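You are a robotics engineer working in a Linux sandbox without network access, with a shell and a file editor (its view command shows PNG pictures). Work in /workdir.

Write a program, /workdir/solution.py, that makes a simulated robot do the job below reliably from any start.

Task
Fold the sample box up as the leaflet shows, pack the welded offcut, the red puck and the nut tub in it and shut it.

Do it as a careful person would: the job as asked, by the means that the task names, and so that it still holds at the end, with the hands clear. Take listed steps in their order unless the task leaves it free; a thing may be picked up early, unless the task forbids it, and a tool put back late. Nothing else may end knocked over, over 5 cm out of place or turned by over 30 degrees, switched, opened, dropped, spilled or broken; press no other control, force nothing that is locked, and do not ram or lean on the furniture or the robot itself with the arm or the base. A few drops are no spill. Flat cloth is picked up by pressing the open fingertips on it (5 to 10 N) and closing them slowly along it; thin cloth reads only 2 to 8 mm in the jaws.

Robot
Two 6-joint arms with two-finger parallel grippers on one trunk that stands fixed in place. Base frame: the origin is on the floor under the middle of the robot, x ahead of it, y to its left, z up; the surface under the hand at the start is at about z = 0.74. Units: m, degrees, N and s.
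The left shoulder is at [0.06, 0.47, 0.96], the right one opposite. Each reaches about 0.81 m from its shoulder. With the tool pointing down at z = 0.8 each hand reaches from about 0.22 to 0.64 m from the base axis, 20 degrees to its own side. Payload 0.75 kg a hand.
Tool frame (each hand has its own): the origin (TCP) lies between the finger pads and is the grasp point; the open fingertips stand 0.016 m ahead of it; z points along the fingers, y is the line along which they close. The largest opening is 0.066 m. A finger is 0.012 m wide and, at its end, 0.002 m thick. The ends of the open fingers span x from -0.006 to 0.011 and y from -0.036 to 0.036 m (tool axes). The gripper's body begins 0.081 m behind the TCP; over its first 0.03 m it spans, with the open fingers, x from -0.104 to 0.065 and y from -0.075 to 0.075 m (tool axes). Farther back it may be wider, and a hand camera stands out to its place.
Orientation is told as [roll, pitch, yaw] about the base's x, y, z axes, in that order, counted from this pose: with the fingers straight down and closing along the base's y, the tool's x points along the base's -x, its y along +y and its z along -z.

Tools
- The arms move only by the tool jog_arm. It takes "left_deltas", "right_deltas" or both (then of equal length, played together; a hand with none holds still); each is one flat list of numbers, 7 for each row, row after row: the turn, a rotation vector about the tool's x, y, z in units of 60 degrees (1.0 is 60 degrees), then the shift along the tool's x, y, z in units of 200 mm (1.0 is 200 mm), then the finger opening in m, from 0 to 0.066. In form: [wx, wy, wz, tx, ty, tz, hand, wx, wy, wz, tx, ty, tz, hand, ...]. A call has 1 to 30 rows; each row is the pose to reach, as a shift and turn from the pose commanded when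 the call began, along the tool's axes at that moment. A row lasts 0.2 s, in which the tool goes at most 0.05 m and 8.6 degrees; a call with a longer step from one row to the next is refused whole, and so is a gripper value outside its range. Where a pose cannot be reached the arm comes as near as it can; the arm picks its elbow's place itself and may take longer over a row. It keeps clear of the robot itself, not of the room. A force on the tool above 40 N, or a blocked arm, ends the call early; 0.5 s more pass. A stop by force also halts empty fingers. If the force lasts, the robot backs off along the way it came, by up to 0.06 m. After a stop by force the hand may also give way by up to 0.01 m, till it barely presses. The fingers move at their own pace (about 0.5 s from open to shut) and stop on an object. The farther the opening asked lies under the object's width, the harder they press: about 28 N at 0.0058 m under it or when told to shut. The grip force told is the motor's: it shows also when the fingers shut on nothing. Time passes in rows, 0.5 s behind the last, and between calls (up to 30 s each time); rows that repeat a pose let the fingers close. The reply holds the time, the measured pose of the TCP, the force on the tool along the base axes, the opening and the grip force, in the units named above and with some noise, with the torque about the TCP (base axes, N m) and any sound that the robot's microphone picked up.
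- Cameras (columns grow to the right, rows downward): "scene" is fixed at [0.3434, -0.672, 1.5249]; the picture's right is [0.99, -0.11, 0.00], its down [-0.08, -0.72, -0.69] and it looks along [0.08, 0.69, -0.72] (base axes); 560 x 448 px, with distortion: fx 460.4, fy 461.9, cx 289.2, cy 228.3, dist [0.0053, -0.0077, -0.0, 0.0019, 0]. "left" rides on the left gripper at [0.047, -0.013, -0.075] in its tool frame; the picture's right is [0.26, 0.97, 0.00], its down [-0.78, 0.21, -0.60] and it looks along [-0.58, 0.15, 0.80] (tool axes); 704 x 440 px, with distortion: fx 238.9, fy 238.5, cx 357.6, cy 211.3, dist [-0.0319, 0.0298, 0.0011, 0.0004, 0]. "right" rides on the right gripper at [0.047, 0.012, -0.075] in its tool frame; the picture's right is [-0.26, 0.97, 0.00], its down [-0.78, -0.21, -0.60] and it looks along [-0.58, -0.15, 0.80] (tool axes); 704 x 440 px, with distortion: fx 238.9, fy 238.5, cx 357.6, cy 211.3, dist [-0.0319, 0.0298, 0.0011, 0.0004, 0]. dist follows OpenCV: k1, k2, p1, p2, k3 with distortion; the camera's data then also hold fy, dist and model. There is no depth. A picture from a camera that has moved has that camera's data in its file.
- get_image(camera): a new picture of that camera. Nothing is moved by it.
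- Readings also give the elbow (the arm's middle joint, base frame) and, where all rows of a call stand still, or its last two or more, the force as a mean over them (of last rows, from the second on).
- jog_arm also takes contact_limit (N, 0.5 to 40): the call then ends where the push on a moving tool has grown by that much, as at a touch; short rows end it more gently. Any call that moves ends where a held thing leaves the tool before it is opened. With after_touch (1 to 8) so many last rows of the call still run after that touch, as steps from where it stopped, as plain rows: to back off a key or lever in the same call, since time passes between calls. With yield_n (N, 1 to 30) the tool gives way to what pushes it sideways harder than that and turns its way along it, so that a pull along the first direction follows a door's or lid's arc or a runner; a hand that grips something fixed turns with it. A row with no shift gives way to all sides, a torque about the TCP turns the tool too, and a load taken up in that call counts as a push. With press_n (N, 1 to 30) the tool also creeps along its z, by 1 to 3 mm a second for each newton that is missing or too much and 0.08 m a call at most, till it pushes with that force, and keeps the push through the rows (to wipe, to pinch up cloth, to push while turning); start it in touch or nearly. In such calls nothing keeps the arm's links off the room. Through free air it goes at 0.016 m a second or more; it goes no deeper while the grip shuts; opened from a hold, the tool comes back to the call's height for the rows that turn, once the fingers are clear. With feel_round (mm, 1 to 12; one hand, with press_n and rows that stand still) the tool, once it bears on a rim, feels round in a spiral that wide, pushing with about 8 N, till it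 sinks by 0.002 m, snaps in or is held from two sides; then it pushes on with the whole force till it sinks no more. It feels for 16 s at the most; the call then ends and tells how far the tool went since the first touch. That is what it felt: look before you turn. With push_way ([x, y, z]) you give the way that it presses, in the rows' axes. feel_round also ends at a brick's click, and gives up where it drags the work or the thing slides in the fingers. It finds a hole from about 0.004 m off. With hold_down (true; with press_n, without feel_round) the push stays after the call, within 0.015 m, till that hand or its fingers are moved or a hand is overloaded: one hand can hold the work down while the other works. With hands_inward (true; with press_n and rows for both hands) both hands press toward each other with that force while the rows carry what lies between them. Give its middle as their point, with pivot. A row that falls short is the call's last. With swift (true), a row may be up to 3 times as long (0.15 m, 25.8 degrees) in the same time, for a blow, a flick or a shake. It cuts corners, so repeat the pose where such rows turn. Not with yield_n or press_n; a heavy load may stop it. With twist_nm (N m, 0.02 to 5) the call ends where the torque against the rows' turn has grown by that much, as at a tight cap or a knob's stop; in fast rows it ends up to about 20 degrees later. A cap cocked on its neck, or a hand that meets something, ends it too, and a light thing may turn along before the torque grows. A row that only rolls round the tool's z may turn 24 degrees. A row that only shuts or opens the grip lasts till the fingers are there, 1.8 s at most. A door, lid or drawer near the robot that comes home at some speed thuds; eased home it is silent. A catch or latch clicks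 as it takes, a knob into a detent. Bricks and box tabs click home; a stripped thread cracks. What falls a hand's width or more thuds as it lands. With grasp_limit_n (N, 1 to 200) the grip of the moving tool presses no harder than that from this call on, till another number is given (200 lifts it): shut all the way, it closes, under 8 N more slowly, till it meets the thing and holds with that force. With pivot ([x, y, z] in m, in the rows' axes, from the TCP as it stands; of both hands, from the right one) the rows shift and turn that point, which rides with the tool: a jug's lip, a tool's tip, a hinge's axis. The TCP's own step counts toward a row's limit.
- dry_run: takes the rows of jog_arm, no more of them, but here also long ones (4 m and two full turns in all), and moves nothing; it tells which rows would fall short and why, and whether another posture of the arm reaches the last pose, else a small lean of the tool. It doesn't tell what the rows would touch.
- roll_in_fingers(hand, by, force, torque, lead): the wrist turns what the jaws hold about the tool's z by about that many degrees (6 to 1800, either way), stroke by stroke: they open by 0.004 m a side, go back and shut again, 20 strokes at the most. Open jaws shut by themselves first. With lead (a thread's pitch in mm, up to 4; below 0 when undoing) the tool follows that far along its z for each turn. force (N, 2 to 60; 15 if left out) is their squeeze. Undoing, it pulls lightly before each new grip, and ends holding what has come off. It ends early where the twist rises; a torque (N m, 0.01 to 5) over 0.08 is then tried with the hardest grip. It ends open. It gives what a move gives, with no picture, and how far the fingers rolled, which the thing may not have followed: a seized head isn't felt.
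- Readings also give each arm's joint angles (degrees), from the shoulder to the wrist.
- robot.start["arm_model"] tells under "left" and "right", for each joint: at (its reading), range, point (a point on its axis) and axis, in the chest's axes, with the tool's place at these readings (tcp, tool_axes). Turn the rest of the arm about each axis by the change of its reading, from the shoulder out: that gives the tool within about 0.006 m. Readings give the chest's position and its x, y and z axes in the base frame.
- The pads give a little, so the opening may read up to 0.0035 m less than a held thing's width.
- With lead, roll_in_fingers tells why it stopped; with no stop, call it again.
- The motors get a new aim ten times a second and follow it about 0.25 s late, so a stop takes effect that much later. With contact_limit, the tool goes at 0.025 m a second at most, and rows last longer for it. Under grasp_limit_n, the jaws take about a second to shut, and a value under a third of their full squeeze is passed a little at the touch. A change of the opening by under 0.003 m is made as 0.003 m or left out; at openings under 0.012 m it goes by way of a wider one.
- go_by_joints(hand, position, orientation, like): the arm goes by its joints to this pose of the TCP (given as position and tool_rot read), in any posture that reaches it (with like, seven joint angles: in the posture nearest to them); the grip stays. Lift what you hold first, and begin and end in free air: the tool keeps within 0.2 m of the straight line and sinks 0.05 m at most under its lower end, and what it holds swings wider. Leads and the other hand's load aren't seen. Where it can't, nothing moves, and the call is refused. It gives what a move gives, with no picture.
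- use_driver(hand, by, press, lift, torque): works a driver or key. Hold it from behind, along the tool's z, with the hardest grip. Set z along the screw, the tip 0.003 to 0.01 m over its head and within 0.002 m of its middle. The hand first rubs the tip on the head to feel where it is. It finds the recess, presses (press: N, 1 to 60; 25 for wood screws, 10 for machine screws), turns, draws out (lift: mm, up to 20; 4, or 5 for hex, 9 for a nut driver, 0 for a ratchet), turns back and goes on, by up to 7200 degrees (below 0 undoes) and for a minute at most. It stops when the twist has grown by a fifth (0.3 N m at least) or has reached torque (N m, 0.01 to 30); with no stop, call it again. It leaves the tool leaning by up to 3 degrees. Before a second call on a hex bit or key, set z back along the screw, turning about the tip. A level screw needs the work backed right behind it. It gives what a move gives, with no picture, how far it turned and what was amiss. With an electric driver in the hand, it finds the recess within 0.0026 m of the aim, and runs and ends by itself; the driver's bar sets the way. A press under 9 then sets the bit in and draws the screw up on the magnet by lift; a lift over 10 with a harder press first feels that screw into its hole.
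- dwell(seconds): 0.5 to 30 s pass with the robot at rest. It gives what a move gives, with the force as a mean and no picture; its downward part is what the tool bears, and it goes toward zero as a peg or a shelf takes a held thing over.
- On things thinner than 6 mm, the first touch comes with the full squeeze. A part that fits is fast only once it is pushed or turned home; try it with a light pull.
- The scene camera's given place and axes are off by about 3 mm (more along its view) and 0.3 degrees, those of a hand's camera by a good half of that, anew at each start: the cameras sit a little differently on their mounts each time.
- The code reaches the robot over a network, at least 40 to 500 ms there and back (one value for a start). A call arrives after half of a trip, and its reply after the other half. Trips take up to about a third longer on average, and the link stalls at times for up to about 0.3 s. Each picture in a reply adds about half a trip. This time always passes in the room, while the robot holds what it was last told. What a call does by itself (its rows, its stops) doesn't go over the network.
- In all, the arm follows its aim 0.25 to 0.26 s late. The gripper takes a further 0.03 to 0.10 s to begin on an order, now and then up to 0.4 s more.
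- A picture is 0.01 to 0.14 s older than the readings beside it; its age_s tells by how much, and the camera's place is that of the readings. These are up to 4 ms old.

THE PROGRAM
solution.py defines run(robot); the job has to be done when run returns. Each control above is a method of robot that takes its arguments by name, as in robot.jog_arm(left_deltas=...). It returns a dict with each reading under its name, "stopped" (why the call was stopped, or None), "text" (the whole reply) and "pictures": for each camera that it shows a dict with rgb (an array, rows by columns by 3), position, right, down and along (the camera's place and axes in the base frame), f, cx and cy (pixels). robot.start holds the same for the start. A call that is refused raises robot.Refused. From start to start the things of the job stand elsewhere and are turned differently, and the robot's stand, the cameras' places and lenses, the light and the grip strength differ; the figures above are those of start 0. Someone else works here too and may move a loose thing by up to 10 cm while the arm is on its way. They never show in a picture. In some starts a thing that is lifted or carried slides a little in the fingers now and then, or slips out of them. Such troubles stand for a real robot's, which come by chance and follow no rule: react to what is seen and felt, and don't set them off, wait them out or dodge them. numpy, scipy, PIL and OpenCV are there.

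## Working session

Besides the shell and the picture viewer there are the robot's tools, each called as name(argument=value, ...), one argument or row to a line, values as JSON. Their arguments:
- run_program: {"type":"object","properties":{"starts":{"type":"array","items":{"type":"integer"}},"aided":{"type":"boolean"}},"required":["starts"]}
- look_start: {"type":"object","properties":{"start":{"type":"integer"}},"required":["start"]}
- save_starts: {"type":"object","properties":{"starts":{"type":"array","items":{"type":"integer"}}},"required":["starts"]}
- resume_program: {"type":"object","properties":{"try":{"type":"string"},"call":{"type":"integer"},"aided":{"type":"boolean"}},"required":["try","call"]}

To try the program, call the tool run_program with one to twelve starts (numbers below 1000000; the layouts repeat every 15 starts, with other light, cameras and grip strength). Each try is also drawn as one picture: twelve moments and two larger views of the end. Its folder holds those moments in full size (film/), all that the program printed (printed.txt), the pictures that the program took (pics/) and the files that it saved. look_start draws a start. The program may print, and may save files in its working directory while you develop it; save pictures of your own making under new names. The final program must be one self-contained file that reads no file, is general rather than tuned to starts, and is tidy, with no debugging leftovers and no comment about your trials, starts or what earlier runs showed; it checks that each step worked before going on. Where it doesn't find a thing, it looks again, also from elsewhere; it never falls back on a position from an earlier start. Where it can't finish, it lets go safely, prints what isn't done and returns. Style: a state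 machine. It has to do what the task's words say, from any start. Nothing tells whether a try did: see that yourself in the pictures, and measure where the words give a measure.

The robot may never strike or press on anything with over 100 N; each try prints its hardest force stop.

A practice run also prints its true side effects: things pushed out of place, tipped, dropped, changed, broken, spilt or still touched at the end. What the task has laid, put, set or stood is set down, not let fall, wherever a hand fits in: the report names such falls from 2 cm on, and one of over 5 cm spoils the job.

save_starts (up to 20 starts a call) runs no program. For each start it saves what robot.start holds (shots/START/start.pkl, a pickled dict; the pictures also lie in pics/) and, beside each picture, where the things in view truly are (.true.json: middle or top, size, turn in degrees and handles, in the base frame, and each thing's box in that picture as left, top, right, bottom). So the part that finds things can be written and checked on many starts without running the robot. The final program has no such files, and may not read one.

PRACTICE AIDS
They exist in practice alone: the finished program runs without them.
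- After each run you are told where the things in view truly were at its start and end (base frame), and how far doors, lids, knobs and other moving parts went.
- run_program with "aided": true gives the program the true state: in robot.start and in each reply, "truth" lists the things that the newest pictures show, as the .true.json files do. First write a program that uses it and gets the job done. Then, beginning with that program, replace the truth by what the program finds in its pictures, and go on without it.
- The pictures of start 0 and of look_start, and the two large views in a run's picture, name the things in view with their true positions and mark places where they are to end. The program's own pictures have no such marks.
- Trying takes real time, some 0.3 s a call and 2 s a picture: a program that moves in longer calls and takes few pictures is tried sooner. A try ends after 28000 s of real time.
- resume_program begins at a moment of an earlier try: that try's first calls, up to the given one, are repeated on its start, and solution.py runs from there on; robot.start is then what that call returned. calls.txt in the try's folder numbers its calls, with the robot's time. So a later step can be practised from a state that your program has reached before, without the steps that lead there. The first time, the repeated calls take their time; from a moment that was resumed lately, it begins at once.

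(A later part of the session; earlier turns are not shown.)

```bash
cd /workdir; for r in 063 064 065; do echo "#### $r"; grep -v '^ *$' runs/${r}_start13/printed.txt | cut -c1-170; done; ls shots/13; cat shots/13/pics/*scene*.true.json 2>/dev/null | head -c 2500; ls shots/13/pics
```

```text
#### 063
[558] pinched: front=89 top=81 inner=98 back=21 flap=59 S+=88 BE+=93 S-=89 FE-=89 BE-=93 W-=90 box[408 -23 742  -6] |l e[-1 -1 -1] o1.9 F[-3  3  5]
[562] carried: box[410 -17 741 -25] |l e[ 2 -1  4] o57.5 F[ 2 -1 -8]
   saved 562
0 [ 1.7 -4.9 -8.5] 1 [-0.   4.1 -9.1] [10.  0. -0.] [np.float64(28.329566415028665), np.float64(32.94658549863525), np.float64(66.45393735585623)]
[569] pressed: W+=91 |r e[-2  0  0] o0.0 F[ 1 -4 12]
[573] lid: FE+=90 |l e[1 1 1] o0.0 F[10  1 -7] |r e[-2  0  0] o0.0 F[ 0 -2 12]
[574] lid: lid=3 |l e[4 5 4] o0.0 F[-1  1 -8] |r e[-2  0  0] o0.0 F[ 2 -2 12]
[575] lid: lid=7 |l e[4 7 5] o0.0 F[ 1  1 -8] |r e[-2  0  0] o0.0 F[ 2 -3 12]
[576] lid: lid=10 |l e[5 8 6] o0.0 F[ 2  1 -7] |r e[-2  1  0] o0.0 F[ 2 -3 12]
[577] lid: back=74 |l e[5 5 6] o0.0 F[10 -1 -6] |r e[-2  1  0] o0.0 F[ 2 -2 13]
[578] lid: back=91 |l e[5 5 3] o0.0 F[-15   5   2] |r e[-2  1  0] o0.0 F[ 2 -3 13]
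[579] 15: lid=17 |l e[-1 -7  3] o19.7 F[3 1 5] |r e[-2  1  0] o0.0 F[ 1 -2 12]
[580] 20: lid=31 |l e[ -6 -19   5] o66.0 F[3 0 7] |r e[-2  1  0] o0.0 F[ 1 -2 12]
[581] 35: lid=41 |l e[ -6 -12   1] o66.0 F[-13   5   5] |r e[-2  1  0] o0.0 F[ 2 -2 12]
[582] 50: lid=53 |l e[-4 -9  0] o66.0 F[-14   4   5] |r e[-2  1  0] o0.0 F[ 1 -2 12]
       back=90.8 lid=53.2 flap=59.1 [-4.  64.9 45. ] [-5.3  7.7 78. ] [ -2.3 -54.3  42.8]
   saved 582
   !! 584 {'right hand out of reach, approached as far as the arm can': "row 7 (row 7: the arm can't take that pose from this posture; short by 0.006 m and 5.0 
[584] out: |l e[-4 -9  0] o66.0 F[-10   4   5] |r e[-4 -1 -3] o0.0 F[ 0  2 -3]
       back=90.8 lid=53.6 flap=59.1 [-3.4 64.5 44.5] [-4.7  7.4 77.5] [  0.1 -89.3  52.6]
[585] clamp: lid=62 box[408 -22 741 -25] |l e[ 0 -2  2] o65.9 F[-8  4  2] |r e[-4 -1 -2] o0.0 F[ 0  2 -5]
       back=90.8 lid=62.2 flap=59.1 [ 0.  59.7 33.6] [-0.4  2.7 66.6] [ -0.3 -89.4  52.9]
[586] seen:
ob
    b.reach({o:guide(B,G,x,-72,54)},step=8); b.save()
    ~~~~~~~^^^^^^^^^^^^^^^^^^^^^^^^^^^^^^^^
  File "/workdir/dev/core.py", line 639, in reach
    self.move({hand: [goal] for hand, goal in goals.items()}, free=True, **options)
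    ~~~~~~~~~^^^^^^^^^^^^^^^^^^^^^^^^^^^^^^^^^^^^^^^^^^^^^^^^^^^^^^^^^^^^^^^^^^^^^^
  File "/workdir/dev/core.py", line 623, in move
    reply = self.call('jog_arm', **deltas, **options)
  File "/workdir/dev/aid.py", line 19, in call
    r=super().call(control,**kw); self.n=getattr(self,'n',0)+1; self.last=r
  File "/workdir/dev/core.py", line 589, in call
    reply = getattr(self.robot, control)(**arguments)
           ~~~~~~~~~~~~^^
Refused: row 1 steps farther than a row can; nothing moved
#### 064
0 [ 1.7 -4.9 -8.5] 1 [-0.   4.1 -9.1] [10.  0. -0.] [np.float64(28.329566415028665), np.float64(32.94658549863525), np.float64(66.45393735585623)]
[567] pressed: front=89 top=81 inner=98 back=21 S+=88 BE+=93 W+=91 S-=89 FE-=89 BE-=93 W-=90 box[410 -17 743 -25] |r e[-1 -2  0] o0.0 F[ 0 -3 13]
[571] lid: flap=59 FE+=90 |l e[ 0  1 -2] o0.0 F[14  0 -5] |r e[-1 -2  0] o0.0 F[ 0 -3 13]
[572] lid: lid=3 |l e[3 5 3] o0.0 F[ 1  1 -8] |r e[-1 -2  0] o0.0 F[ 0 -2 13]
[573] lid: lid=7 |l e[3 7 5] o0.0 F[ 3  2 -7] |r e[-1 -2  0] o0.0 F[ 1 -2 14]
[574] lid: back=57 lid=10 |l e[4 9 7] o0.0 F[ 0  1 -7] |r e[-1 -2  0] o0.0 F[ 0 -2 14]
[575] lid: back=73 |l e[4 7 5] o0.0 F[ 2  1 -6] |r e[-1 -2  0] o0.0 F[ 1 -2 14]
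[576] lid: back=90 |l e[4 6 3] o0.0 F[-13   5   1] |r e[-1 -2  0] o0.0 F[ 1 -2 14]
[577] 15: lid=14 |l e[ 0 -3  4] o19.9 F[3 1 6] |r e[-1 -2  0] o0.0 F[ 0 -1 14]
[578] 20: lid=21 |l e[-1 -5  4] o65.9 F[2 1 6] |r e[-1 -2  0] o0.0 F[ 0 -1 15]
[579] 35: lid=32 |l e[0 0 3] o65.8 F[-14   6   4] |r e[-1 -2  0] o0.0 F[ 1 -2 15]
[580] 46: lid=43 |l e[0 0 2] o65.9 F[-14   6   5] |r e[-1 -2  0] o0.0 F[ 1 -1 14]
       back=90.9 lid=43.2 flap=59.1 [-0.2 76.  50.2] [-0.7 18.9 83.2] [ -1.5 -57.   40.7]
   saved 580
[582] out: |l e[ 0 -1  2] o66.0 F[-12   5   4] |r e[-1  0  0] o0.0 F[ 3 13 -7]
       back=90.8 lid=42.9 flap=59.1 [ 0.3 75.3 49.6] [-0.  18.2 82.6] [ -1.1 -90.   53.1]
[583] clamp: lid=62 box[409 -21 741 -25] |l e[2 3 1] o66.0 F[-15   6   4] |r e[-1  0  0] o0.0 F[ 3 10 -6]
       back=90.8 lid=61.6 flap=59.1 [ 1.5 64.8 32.5] [ 1.9  7.8 65.7] [ -1.  -90.5  53.2]
[584] seen:
   saved 585
[586] (-60, 69): flap=72 |l e[2 3 3] o65.9 F[-14   7   6] |r e[ 0  0 -1] o0.0 F[ -3 -16   3]
       back=90.8 lid=61.4 flap=72.5 [ 1.8 64.7 32.9] [ 1.8  7.7 66.1] [  0.3 -62.4  48.1]
[587] (-52, 70): flap=88 |l e[2 3 2] o65.9 F[-3  5  1] |r e[ 0 -2 -2] o0.0 F[ -2 -12   2]
       back=90.8 lid=61.2 flap=87.9 [ 1.4 64.9 33.2] [ 2.   7.9 66.2] [  0.3 -56.6  43.5]
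[588] (-45, 71): flap=104 |l e[2 2 2] o65.9 F[5 5 3] |r e[ 1 -2 -2] o0.0 F[ -4 -17   1]
       back=90.8 lid=59.9 flap=103.8 [ 1.9 64.9 34. ] [ 2.1  8.1 67.3] [  0.8 -49.6  42.5]
[589] (-45, 76): flap=112 box[407 -26 741 -25] |l e[3 0 8] o65.8 F[ 0  7 10] |r e[ 1  0 -2] o0.0 F[ -2 -14   0]
       back=90.9 lid=59.9 flap=111.6 [ 3.  62.8 34.1] [ 2.8  6.  67.3] [  1.1 -47.3  42.8]
[590] (-45, 83): flap=116 |l e[ 3 -2 12] o65.8 F[-2  8 14] |r e[ 1  1 -2] o0.0 F[ -3 -14   0]
       back=90.9 lid=63.5 flap=115.5 [ 3.  60.7 30.7] [ 2.8  4.  64.2] [  0.9 -46.8  42.9]
   saved 592
#### 065
[593] 74: front=89 top=81 inner=98 back=91 lid=70 flap=99 S+=88 BE+=93 W+=91 FE-=89 BE-=93 box[407 -26 741 -25] |l e[1 3 2] o66.0 F[-8  5  8] |r e[-1  0 -4] o0.0 F[ 4 14 
       back=90.8 lid=70.2 flap=98.7 [ 0.3 66.9 24.9] [ 1.1 10.  58.4] [ -1.3 -48.6  41. ]
[594] 82: lid=82 flap=95 S-=89 |l e[0 3 0] o66.0 F[-2  3  7] |r e[-1  0 -2] o0.0 F[ 0  3 -9]
       back=89.5 lid=81.6 flap=94.6 [-1.  67.1 15.1] [-0.3 10.1 48.3] [ -1.3 -48.8  42.4]
[595] out: |l e[0 3 0] o66.0 F[-3  2  7] |r e[-1  1  0] o0.0 F[ 4 12 -5]
       back=89.5 lid=82.1 flap=94.4 [-1.1 67.2 14.9] [-0.3 10.1 48. ] [ -0.9 -91.7  61. ]
[596] home 6: back=88 lid=89 flap=90 |l e[0 0 1] o66.0 F[ 3 -1  6]
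       back=88.2 lid=89.2 flap=89.8 [ 0.2 67.2  9.6] [-0.1 10.1 42.8] [ -1.5 -93.   60.7]
[597] home 14: lid=93 flap=86 BE+=90 |l e[-1  1 -1] o66.0 F[ 6 -3  6]
       back=86.6 lid=93.1 flap=86.0 [-1.3 68.1  7.6] [-0.3 11.  40.6] [ -1.5 -93.2  60.8]
   saved 597
[598] up: |l e[3 1 7] o66.0 F[ 6 -2 -8]
       back=86.4 lid=93.4 flap=85.6 [ 3.7 67.3 30.4] [ 3.3 10.3 63.8] [ -1.5 -93.3  60.9]
[599] up: |l e[1 1 0] o66.0 F[ 1 -1 -8]
       back=86.4 lid=93.4 flap=85.6 [ 0.5 67.8 93.4] [  0.6  10.7 126.4] [ -1.4 -93.5  61.1]
       back=86.4 lid=93.4 flap=85.6 [  3.   66.8 100.7] [  2.5   9.8 134. ] [ -1.1 -93.9  63.2]
       back=86.4 lid=93.4 flap=85.6 [  3.7  66.2 104.1] [  3.    9.3 137.5] [ -0.8 -93.4  64.8]
       back=86.4 lid=93.4 flap=85.6 [  4.   66.2 106.2] [  3.2   9.3 139.5] [ -0.3 -93.2  65.5]
       back=86.4 lid=93.4 flap=85.6 [  4.   66.2 106.2] [  3.2   9.3 139.5] [ -0.3 -93.2  65.5]
   saved 604
pics
start.pkl
{"time_s": 0.0, "things": [{"name": "sample box", "centre": [0.418, -0.005, 0.741], "size": [0.168, 0.118, 0.003], "yaw": -11.0, "tilt": 0, "foot_top_z": [0.74, 0.743], "box": [259, 248, 354, 322]}, {"name": "welded offcut", "centre": [0.452, -0.307, 0.751], "size": [0.05, 0.04, 0.022], "yaw": 140.0, "tilt": 0, "foot_top_z": [0.74, 0.762]}, {"name": "sample box inside", "top": [0.418, -0.003, 0.743], "size": [0.141, 0.081], "yaw": -11.0}, {"name": "red puck", "centre": [0.405, -0.23, 0.75], "size": [0.04, 0.04, 0.02], "yaw": -86.0, "tilt": 0, "foot_top_z": [0.74, 0.76], "box": [371, 343, 382, 352]}, {"name": "nut tub", "centre": [0.454, 0.294, 0.753], "size": [0.042, 0.042, 0.026], "yaw": -41.0, "tilt": 0, "foot_top_z": [0.74, 0.766], "box": [221, 187, 239, 206]}, {"name": "sample box left back ear", "centre": [0.333, 0.091, 0.741], "handles": [[0.343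, 0.104, 0.741]], "moves": "turns", "axis": [0.98, -0.2, 0.0], "pivot": [0.328, 0.07, 0.741], "now": 0.0, "shut_open": [90.0, 0.0], "box": [239, 269, 258, 290]}, {"name": "sample box left lid wing", "centre": [0.357, 0.163, 0.741], "handles": [[0.351, 0.172, 0.741]], "moves": "turns", "axis": [0.2, 0.98, 0.0], "pivot": [0.37, 0.158, 0.741], "now": 0.0, "shut_open": [90.0, 0.0], "box": [221, 237, 250, 268]}, {"name": "sample box left side", "centre": [0.317, 0.015, 0.741], "moves": "turns", "axis": [0.2, 0.98, 0.0], "pivot": [0.335, 0.012, 0.741], "now": 0.0, "shut_open": [90.0, 0.0], "box": [244, 282, 287, 330]}, {"name": "sample box back wall", "centre": [0.433, 0.071, 0.741], "moves": "turns", "axis": [0.98, -0.2, 0.0], "pivot": [0.429, 0.053, 0.741], "now": -0.0, "shut_open": [90.0, 0.0], "box": [250, 237, 323, 282]}, {"name": "sample box inner wall", "centre": [0.394, -0.124, 0.741], "handles": [[0.392, -0.134, 0.741]], "moves": "turns", "axis": [-0.98, 0.2, 0.0], "pivot": [0.397, -0.106, 0.741], "now": 0.0, "shut_open": [90.0, 0.0], "box": [300, 302, 374, 351]}, {"name": "sample box lid", "centre": [0.447, 0.142, 0.741], "moves": "turns", "axis": [0.98, -0.2, 0.0], "pivot": [0.437, 0.089, 0.741], "now": -0.0, "shut_open": [90.0, 0.0], "box": [229, 208, 312, 268]}, {"name": "sample box wall top", "centre": [0.398, -0.103, 0.741], "moves": "turns", "axis": [-0.98, 0.2, 0.0], "pivot": [0.399, -0.099, 0.741], "now": -0.0, "shut_open": [90.0, 0.0], "box": [298, 299, 365, 337]}, {"name": "sample box front wall", "centre": [0.402, -0.081, 0.741], "moves": "turns", "axis": [-0.98, 0.2, 0.0], "pivot": [0.406, -0.0000_left.json
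000_left.png
000_left.true.json
000_right.json
000_right.png
000_right.true.json
000_scene.json
000_scene.png
000_scene.true.json
```

```bash
cd /workdir; for r in 040 041 050 052 056; do echo "#### $r"; sed -n '12,200p' runs/${r}_start13/solution.py; grep -v '^ *$' runs/${r}_start13/printed.txt | cut -c1-130 | head -60; done | head -c 14000
```

```text
#### 040
    b.straddle(SN,90,42); b.save()
    b.turn_ear(FE,-45); b.save()
    b.straddle(SN,150,72); b.save()
    b.turn_ear(FE,150); b.save()
    b.carry(vec(400,0,12)); b.save()
    b.turn_ear(FF,150); b.save()
    b.carry(vec(410,-20,-15)); b.save()
    b.bend('front',SN,52,1.0); b.save()
   straddle right [-84. -35.   0.] 18 1
[141] pinned: S+=73 S-=23(9) FE-=65 W-=9 box[416 -25 742 -12] |r e[-1 -2  0] o66.0 F[ 1  3 11]
[143] stroke to 63: S-=78 |r e[-1 -3 -1] o45.1 F[ -7 -14  20]
[145] rest: S-=39 |r e[0 1 1] o65.8 F[ 6 14 -7]
[147] pinned: |r e[-1 -2  0] o66.0 F[ 2  2 10]
[149] stroke to 90: S-=92 |r e[-4 -3 -1] o34.4 F[-6 -7 17]
[151] rest: S-=46 |r e[0 0 0] o65.8 F[ 5 14 -8]
   saved 152
   ear ('front ear', -1) left [-84.   35.    8.4] [ 0.  -5.  -8.7] lean 6
[158] pinched: S-=89 box[424 -24 741 -11] |l e[6 1 5] o1.8 F[ 7 -4  0]
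[163] beside ear: |r e[ 0  0 -1] o0.0 F[1 3 5]
[164] pushed: FE-=35 |r e[0 2 2] o0.0 F[ 7 15 -6]
[165] pushed: FE-=-4 |r e[ 1 -2  0] o0.0 F[ 7 14 -6]
[166] pushed: FE-=-49 |r e[2 0 1] o0.0 F[ 6 13 -5]
[171] ear: S-=50 FE-=-6 box[428 -27 742 -11]
   saved 171
   straddle right [-84. -35.   0.] 18 1
[176] pinned: |r e[-1 -2  0] o66.0 F[-1 -2 13]
[178] stroke to 150: S-=89 |r e[-3 -2  0] o33.6 F[ 3  5 17]
[180] rest: S-=53 |r e[-2 -1  0] o66.0 F[ 3  7 -8]
[184] pinned: |r e[-1 -1  0] o66.0 F[ 0 -3 13]
[186] stroke to 150: S-=89 FE-=-2 |r e[-3 -1  0] o34.2 F[ 2  6 16]
[188] rest: S-=54 FE-=-2(-7) |r e[0 0 0] o66.0 F[ 5  9 -8]
[192] pinned: FE-=-2(-7) |r e[-1 -2  0] o66.0 F[ 0 -1 14]
[194] stroke to 150: S-=89 |r e[-3 -2  0] o35.5 F[ 3  5 17]
[196] rest: S-=54 FE-=-1(-7) |r e[-2 -2 -2] o66.0 F[ 2  4 -9]
[199] pinned: FE-=-1(-7) |r e[ 0 -1 -1] o66.0 F[-1 -1 10]
[201] stroke to 150: S-=89 |r e[-3 -2  0] o37.3 F[ 1  5 18]
[203] rest: S-=54 FE-=-1(-7) box[432 -28 742 -10] |r e[ 1 -1  1] o65.9 F[ 3  8 -9]
[205] pinned: FE-=-1(-7) |r e[-2 -1  0] o66.0 F[ 0  2 13]
[207] stroke to 150: S-=88 |r e[-4 -2  0] o35.9 F[ 3  7 18]
[209] rest: S-=54 FE-=-1(-7) |r e[-2 -4 -2] o66.0 F[ 3  5 -9]
[213] pinned: FE-=-1(-7) |r e[-1 -1  0] o66.0 F[ 4  7 12]
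[215] stroke to 150: S-=89 |r e[-3 -1  0] o36.8 F[ 4  7 16]
[217] rest: S-=55 FE-=-1(-7) |r e[ 0 -2 -2] o66.0 F[ 3  6 -8]
[219] pinned: FE-=-1(-7) |r e[-3 -1  0] o66.0 F[ 1  3 10]
[221] stroke to 150: S-=88 |r e[-5 -2  0] o34.8 F[ 4  7 17]
[223] rest: S-=55 FE-=-1(-7) |r e[-2 -3 -2] o66.0 F[ 2  5 -8]
TROUBLE the side does not stay up
#### 041
    b.straddle(SN,150,72); b.save()
    b.turn_ear(FE,150); b.save()
    b.carry(vec(400,0,12)); b.save()
    b.turn_ear(FF,150); b.save()
    b.carry(vec(410,-20,-15)); b.save()
    b.bend('front',SN,52,1.0); b.save()
   straddle right [-84. -35.   0.] 18 1
[176] pinned: S+=73 S-=50 FE-=-6 W-=9 box[428 -27 741 -11] |r e[ 0 -2  0] o66.0 F[ 0  2 14]
[178] stroke to 150: S-=141 FE-=-17 BE-=-14 |r e[-3 -1  0] o21.5 F[ 1 -2 21]
[180] rest: S-=74 FE-=-7 BE-=0 |r e[1 1 1] o66.0 F[ 7 15 -6]
   saved 181
   ear ('front ear', -1) left [-84.   35.    9.1] [ 0.  -6.4 -7.7] lean 0
[188] pinched: S-=90 |l e[-1  1 -1] o1.8 F[11 -6 -1]
[193] beside ear: S-=90(83) |r e[1 0 0] o0.0 F[2 4 4]
[194] pushed: FE-=46 |r e[-1  1  1] o0.0 F[ -6 -13   3]
[195] pushed: FE-=100 |r e[ 2 -2  0] o0.0 F[ -7 -15   3]
[196] pushed: FE-=146 |r e[2 0 0] o0.0 F[ -6 -16   4]
[201] ear: S-=74 FE-=74 box[436 -29 742 -12]
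   saved 201
[206] pinched: S-=90 |r e[ 0  0 -2] o1.8 F[ 6 17  0]
[210] carried: S-=74 box[402  -1 742  12] |r e[1 2 4] o57.8 F[ 0  0 -8]
   saved 210
   ear ('front ear', 1) left [84.  35.   7.6] [ 0.  -3.4 -9.4] lean 24
[215] pinched: S+=90 W+=8 |l e[-1 -1 -1] o1.8 F[ 3 -3  4]
[219] beside ear: |r e[1 1 2] o0.0 F[-6 -4  4]
[220] pushed: FE+=20 |r e[ 8 -2 10] o0.0 F[17  9 -5]
[221] pushed: FE+=98 |r e[ 2 -2  1] o0.0 F[-13 -10   4]
[222] pushed: FE+=150 |r e[-7  3 -8] o0.0 F[-15 -11   4]
[227] ear: S+=73(78) FE+=76
   saved 227
[232] pinched: S-=90 |r e[0 0 0] o1.8 F[ 0 -1  6]
[236] carried: S+=73(78) S-=74 box[411 -19 742 -14] |r e[0 1 4] o57.8 F[ 1  0 -7]
   saved 236
   bend front left [-84.   35.    9.7] [ 0.  -7.7 -6.4] pin [ -0.  -66.2   6.2] [ 0.1  6.7 -7.4] 26.26397891182313
[241] pinched: S-=90 |l e[1 0 0] o1.8 F[-2  3  3]
[247] pressed: |r e[1 0 0] o0.0 F[-1  1 15]
[248] swung: front=19 box[412 -23 761 -14] |l e[ 1  1 -1] o1.9 F[  4  -3 -13] |r e[1 0 0] o0.0 F[ 1  4 16]
[249] swung: front=38 FE-=84 box[410 -32 778 -14] |l e[ 1  1 -1] o1.9 F[-10  10  -1] |r e[1 0 0] o0.0 F[ 0  2 15]
[250] swung: front=51 box[407 -41 787 -14] |l e[ 1  2 -1] o1.8 F[-14  15   1] |r e[1 0 0] o0.0 F[ 0  3 15]
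[256] bent: front=9 S+=73(77) S-=74 FE-=74 box[413 -19 742 -14]
   saved 256
#### 050
    B.expect(BE,54,3)
    b.straddle(WF,174,80); b.save()
    b.carry(vec(410,0,0)); b.save()
    b.straddle(WN,174,80); b.save()
    b.tuck_ear(BE,180); b.save()
    b.tuck_ear(BF,180); b.save()
   straddle left [ 79.5 160.    0. ] 0 1
[467] pinned: inner=98 flap=86 S+=90 FE+=90 BE+=76 W+=75 S-=88 BE-=54 W-=77 box[410 -51 742  26] |l e[ 0  2 -1] o65.6 F[ 4 -8 15]
[469] stroke to 174: |l e[2 2 0] o35.5 F[-2  6 14]
[471] rest: top=81 |l e[ 0 -2  3] o66.0 F[ 1 -1 -8]
[475] pinned: |l e[-1  0 -1] o65.9 F[ 4 -8 14]
[477] stroke to 174: W+=172 |l e[-11   0   1] o35.3 F[-4  3 21]
[479] rest: W+=95 box[417 -49 742  26] |l e[-1 -1  2] o66.0 F[ 0 -1 -8]
   saved 480
[485] pinched: front=89 FE-=89 |r e[-1 -1 -1] o1.9 F[-2 -1  5]
[489] carried: box[410   2 741   0] |r e[0 1 1] o57.8 F[-1  0 -8]
   saved 489
   straddle left [-79.5 160.    0. ] -10 1
[494] pinned: |l e[ 0  2 -1] o66.0 F[-2  2 11]
[496] stroke to 174: W-=80 |l e[ 0  1 -1] o35.8 F[ 4 -4 14]
[498] rest: |l e[0 1 0] o66.0 F[ 4 -4 -8]
   saved 499
   tuck ('back ear', -1) left 12 [ 50.  -22.    4.8] [-0.5  3.7 -9.3]
[506] pressed: |r e[1 1 1] o0.0 F[-2 -2 13]
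[510] pushed: BE-=91 |l e[ 1 -1  0] o0.0 F[-8 10  3]
[511] pushed: BE-=123 |l e[3 1 1] o0.0 F[-8 12  4]
[512] pushed: BE-=172 |l e[8 4 0] o0.0 F[ 8 -6  0]
[513] pushed: |l e[7 4 0] o0.0 F[13 -9 -1]
[516] ear: BE-=93
   saved 516
   tuck ('back ear', 1) left 12 [-50.  -22.    4.1] [ 1.8  1.1 -9.8]
[521] pressed: |r e[ 0 -1  0] o0.0 F[ 2  3 12]
[526] pushed: BE+=106 |l e[ 1  1 -1] o0.0 F[-13  13   3]
[527] pushed: BE+=146 |l e[ 2  2 -1] o0.0 F[-13  15   3]
[528] pushed: BE+=172 |l e[-6 -2  0] o0.0 F[-20  21   6]
[529] pushed: box[411  -2 741  -1] |l e[-5 -5  1] o0.0 F[-23  21   9]
[532] ear: BE+=93(86)
   saved 532
#### 052
    b.bend('back',WN,60,1); b.save()
    hand,R,s,path=b.start_shut(15)
    b.move({hand: path[:0:-1] + [path[1].but(Z * 40)]}, step=15, free=True)
    b.let_go(other(hand), 36)
    B.expect('back', 45, 8); B.expect('lid', 5, 8); B.loosen(3, 2); b.look(hand); b.look(other(hand)); b.report('up', None, True); b.save()
    hand,R,s,path=b.start_shut(50)
    b.picture('right'); b.picture('scene'); b.memory=(hand,R,s); b.save()
   bend back left [-79.5 145.    9.1] [-0.  -6.4 -7.7] pin [40.  2.  5.] [ 0.5  3.7 -9.3] 22.804827558724952
[579] pinched: top=81 inner=98 flap=96 BE+=93 W+=95 S-=90 FE-=90 BE-=93 W-=90 box[411 -24 742  -8] |l e[-1 -1 -1] o1.8 F[ 2 -4  0]
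[584] pressed: front=89 S+=88 |r e[-2 -2  0] o0.0 F[ 1  2 12]
[585] swung: back=19 lid=4 |l e[-3  0 -3] o1.9 F[  3  -4 -13] |r e[-3 -2  0] o0.0 F[ 1  3 15]
[586] swung: back=39 |l e[-4  1 -4] o1.9 F[-11  10  -2] |r e[-3 -2  0] o0.0 F[ 2  3 14]
[587] swung: back=54 lid=6 |l e[-3  2 -3] o1.9 F[-13  16   1] |r e[-3 -3  0] o0.0 F[ 3  4 14]
[593] bent: back=22 lid=0
   saved 593
left [-0.6 -7.  -7.1] -1 [-84.   10.   24.4] [-0.   7.1 -7.1] 22.79027942832022 28.82230149519799
[598] pinched: |r e[1 2 1] o1.8 F[3 6 2]
[605] lid: back=9 lid=-2 flap=139 |l e[-1 -6  2] o0.0 F[ 0  3 -8] |r e[0 1 1] o1.9 F[-1 -1 13]
[606] lid: back=15 flap=96 |l e[ -7 -12   2] o0.0 F[ 0  0 -9] |r e[0 1 1] o1.9 F[-1 -1 12]
[607] lid: |l e[ -9 -11   3] o0.0 F[ 1  0 -7] |r e[0 1 1] o1.9 F[-1 -1 12]
[608] lid: |l e[-11 -12   1] o0.0 F[-10   8   3] |r e[0 1 1] o1.9 F[-2 -1 13]
[613] up: back=14(71) lid=-2(5) flap=90(94)
   saved 613
left [ 2.1 -5.3 -8.2] -1 [-84.  -20.   24.4] [-0.   7.1 -7.1] 32.55085263370543 13.934038741978604
[620] pinched: box[413 -28 741  -8] |r e[1 0 0] o1.8 F[ 3  6 -1]
[625] lid: |l e[ 2 -1  1] o0.0 F[-9  6  1] |r e[1 0 0] o1.8 F[ 0  2 11]
[626] lid: |l e[ 1 -1  1] o0.0 F[-9  8  0] |r e[1 0 0] o1.8 F[ 1  3 12]
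[627] lid: |l e[ 1 -1  1] o0.0 F[-10   7   0] |r e[1 0 0] o1.8 F[ 1  2 12]
[628] lid: |l e[ 1 -2  1] o0.0 F[-11   9   0] |r e[1 0 0] o1.8 F[ 0  2 12]
[629] lid: |l e[ 2 -2  1] o0.0 F[-11  10   1] |r e[1 0 0] o1.8 F[ 1  1 12]
[630] lid: |l e[ 1 -1  1] o0.0 F[-9  9  3] |r e[1 0 0] o1.8 F[ 1  2 11]
[631] lid: |l e[ 1 -1  1] o0.0 F[-9  9  3] |r e[1 0 0] o1.8 F[ 0  1 12]
   saved 633
#### 056
    B.expect(BE,54,2); B.expect('flap',10,3)
    b.straddle('flap',79,10); B.expect('flap',38,3); b.straddle('flap',105,10); b.save()
    b.straddle(WF,176,86); b.save()
    b.carry(vec(410,0,0)); b.save()
    b.straddle(WN,176,86); b.save()
    b.tuck_ear(BE,180); b.save()
    b.tuck_ear(BF,180); b.save()
    b.carry(vec(410,-25,-8)); b.save()
    b.bend('back',WN,60,1); b.save()
   straddle left [  0. 204.   0.] 0 -1
[448] pinned: front=89 top=81 inner=98 flap=10 S+=90 BE+=76 W+=76 S-=88 BE-=54 W-=77 box[406 -44 742  26] |l e[ 0  0 -1] o65.4 F[ 
[450] stroke to 79: flap=76 |l e[0 2 1] o46.3 F[-5 23 26]
[452] rest: flap=40 |l e[ 0 -1  0] o66.0 F[  1 -12  -7]
   straddle left [  0. 204.   0.] 0 -1
[459] pinned: |l e[ 0  0 -1] o66.0 F[-1  7 11]
[461] stroke to 105: flap=116 |l e[ 1  1 -1] o27.8 F[-4 22 22]
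[463] rest: flap=59 box[410 -51 742  26] |l e[ 0 -1  1] o66.0 F[  2 -13  -6]
   saved 464
   straddle left [ 79.5 160.    0. ] 0 1
[469] pinned: FE+=90 |l e[0 1 0] o65.9 F[-2  6 13]
[471] stroke to 176: W+=172 |l e[2 1 0] o15.2 F[-1  5 14]
[473] rest: W+=91 |l e[1 0 0] o66.0 F[-1  2 -6]
   saved 474
[479] pinched: FE-=89 |r e[ 1 -1 -1] o1.9 F[7 3 2]
[483] carried: box[411   1 741   0] |r e[-1  1  3] o58.1 F[-1 -1 -7]
   saved 483
   straddle left [-79.5 160.    0. ] -10 1
[488] pinned: |l e[ 0  0 -1] o66.0 F[-2  1 13]
[490] stroke to 176: W-=172 |l e[-2  0  0] o14.8 F[ 3 -2 19]
[492] rest: W-=93 |l e[-1  0 -1] o65.5 F[ 8 -8 -6]
   saved 493
   tuck ('back ear', -1) left 24 [ 50.  -22.    4.1] [ 1.4  1.6 -9.8]
[500] pressed: |r e[0 1 0] o0.0 F[12 13 11]
[504] pushed: BE-=94 |l e[ 0 -3  2] o0.0 F[-7  9  4]
[505] pushed: BE-=123 |l e[2 1 1] o0.0 F[-6 12  3]
[506] pushed: BE-=172 |l e[9 5 1] o0.0 F[3 1 2]
[507] pushed: |l e[9 4 1] o0.0 F[ 7 -4  3]
[510] ear: BE-=94
   saved 510
   tuck ('back ear', 1) left 18 [-50.  -22.    4.1] [ 1.8  1.1 -9.8]
[516] pressed: |r e[0 0 0] o0.0 F[-1 -1 12]
[520] pushed: BE+=103 |l e[4 2 0] o0.0 F[-9 10  5]
[521] pushed: BE+=148 |l e[2 1 0] o0.0 F[-11  14   3]
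[522] pushed: BE+=172 |l e[-5 -4  1] o0.0 F[-19  19   7]
[523] pushed: |l e[-5 -4  1] o0.0 F[-19  19   9]
[526] ear: BE+=93(89) box[411  -3 741  -1]
   saved 526
[531] pinched: |r e[0 0 0] o1.9 F[ 6 12  0]
[535] carried: BE+=93(89) box[409 -22 741  -7] |r e[1 2 4] o58.0 F[ 0  0 -7]
   saved 535
   bend back left [-79.5 175.    8.4] [-0.  -5.  -8.7] pin [40.  2.  5.] [ 2.1  3.1 -9.3] 22.097867096557458
[540] pinched: W-=90 |l e[ 0 -2  1] o1.8 F[-2  2  8]
[544] pressed: |r e[ 0 -1  0] o0.0 F[ 3  3 11]
[545] swung: back=19 lid=3 |l e[-1 -2 -1] o1.8 F[-9  7 -2] |r e[-1 -1  0] o0.0 F[ 2  2 12]
[546] swung: back=39 lid=6 |l e[-2 -1 -3] o1.8 F[-12  13  -3] |r e[-1 -1  0] o0.0 F[ 2  3 13]
[547] swung: back=53 |l e[-1  0 -2] o1.8 F[-14  18   0] |r e[-1 -1  0] o0.0 F[ 2  2 13]
[553] bent: back=21 lid=1
   saved 553
```

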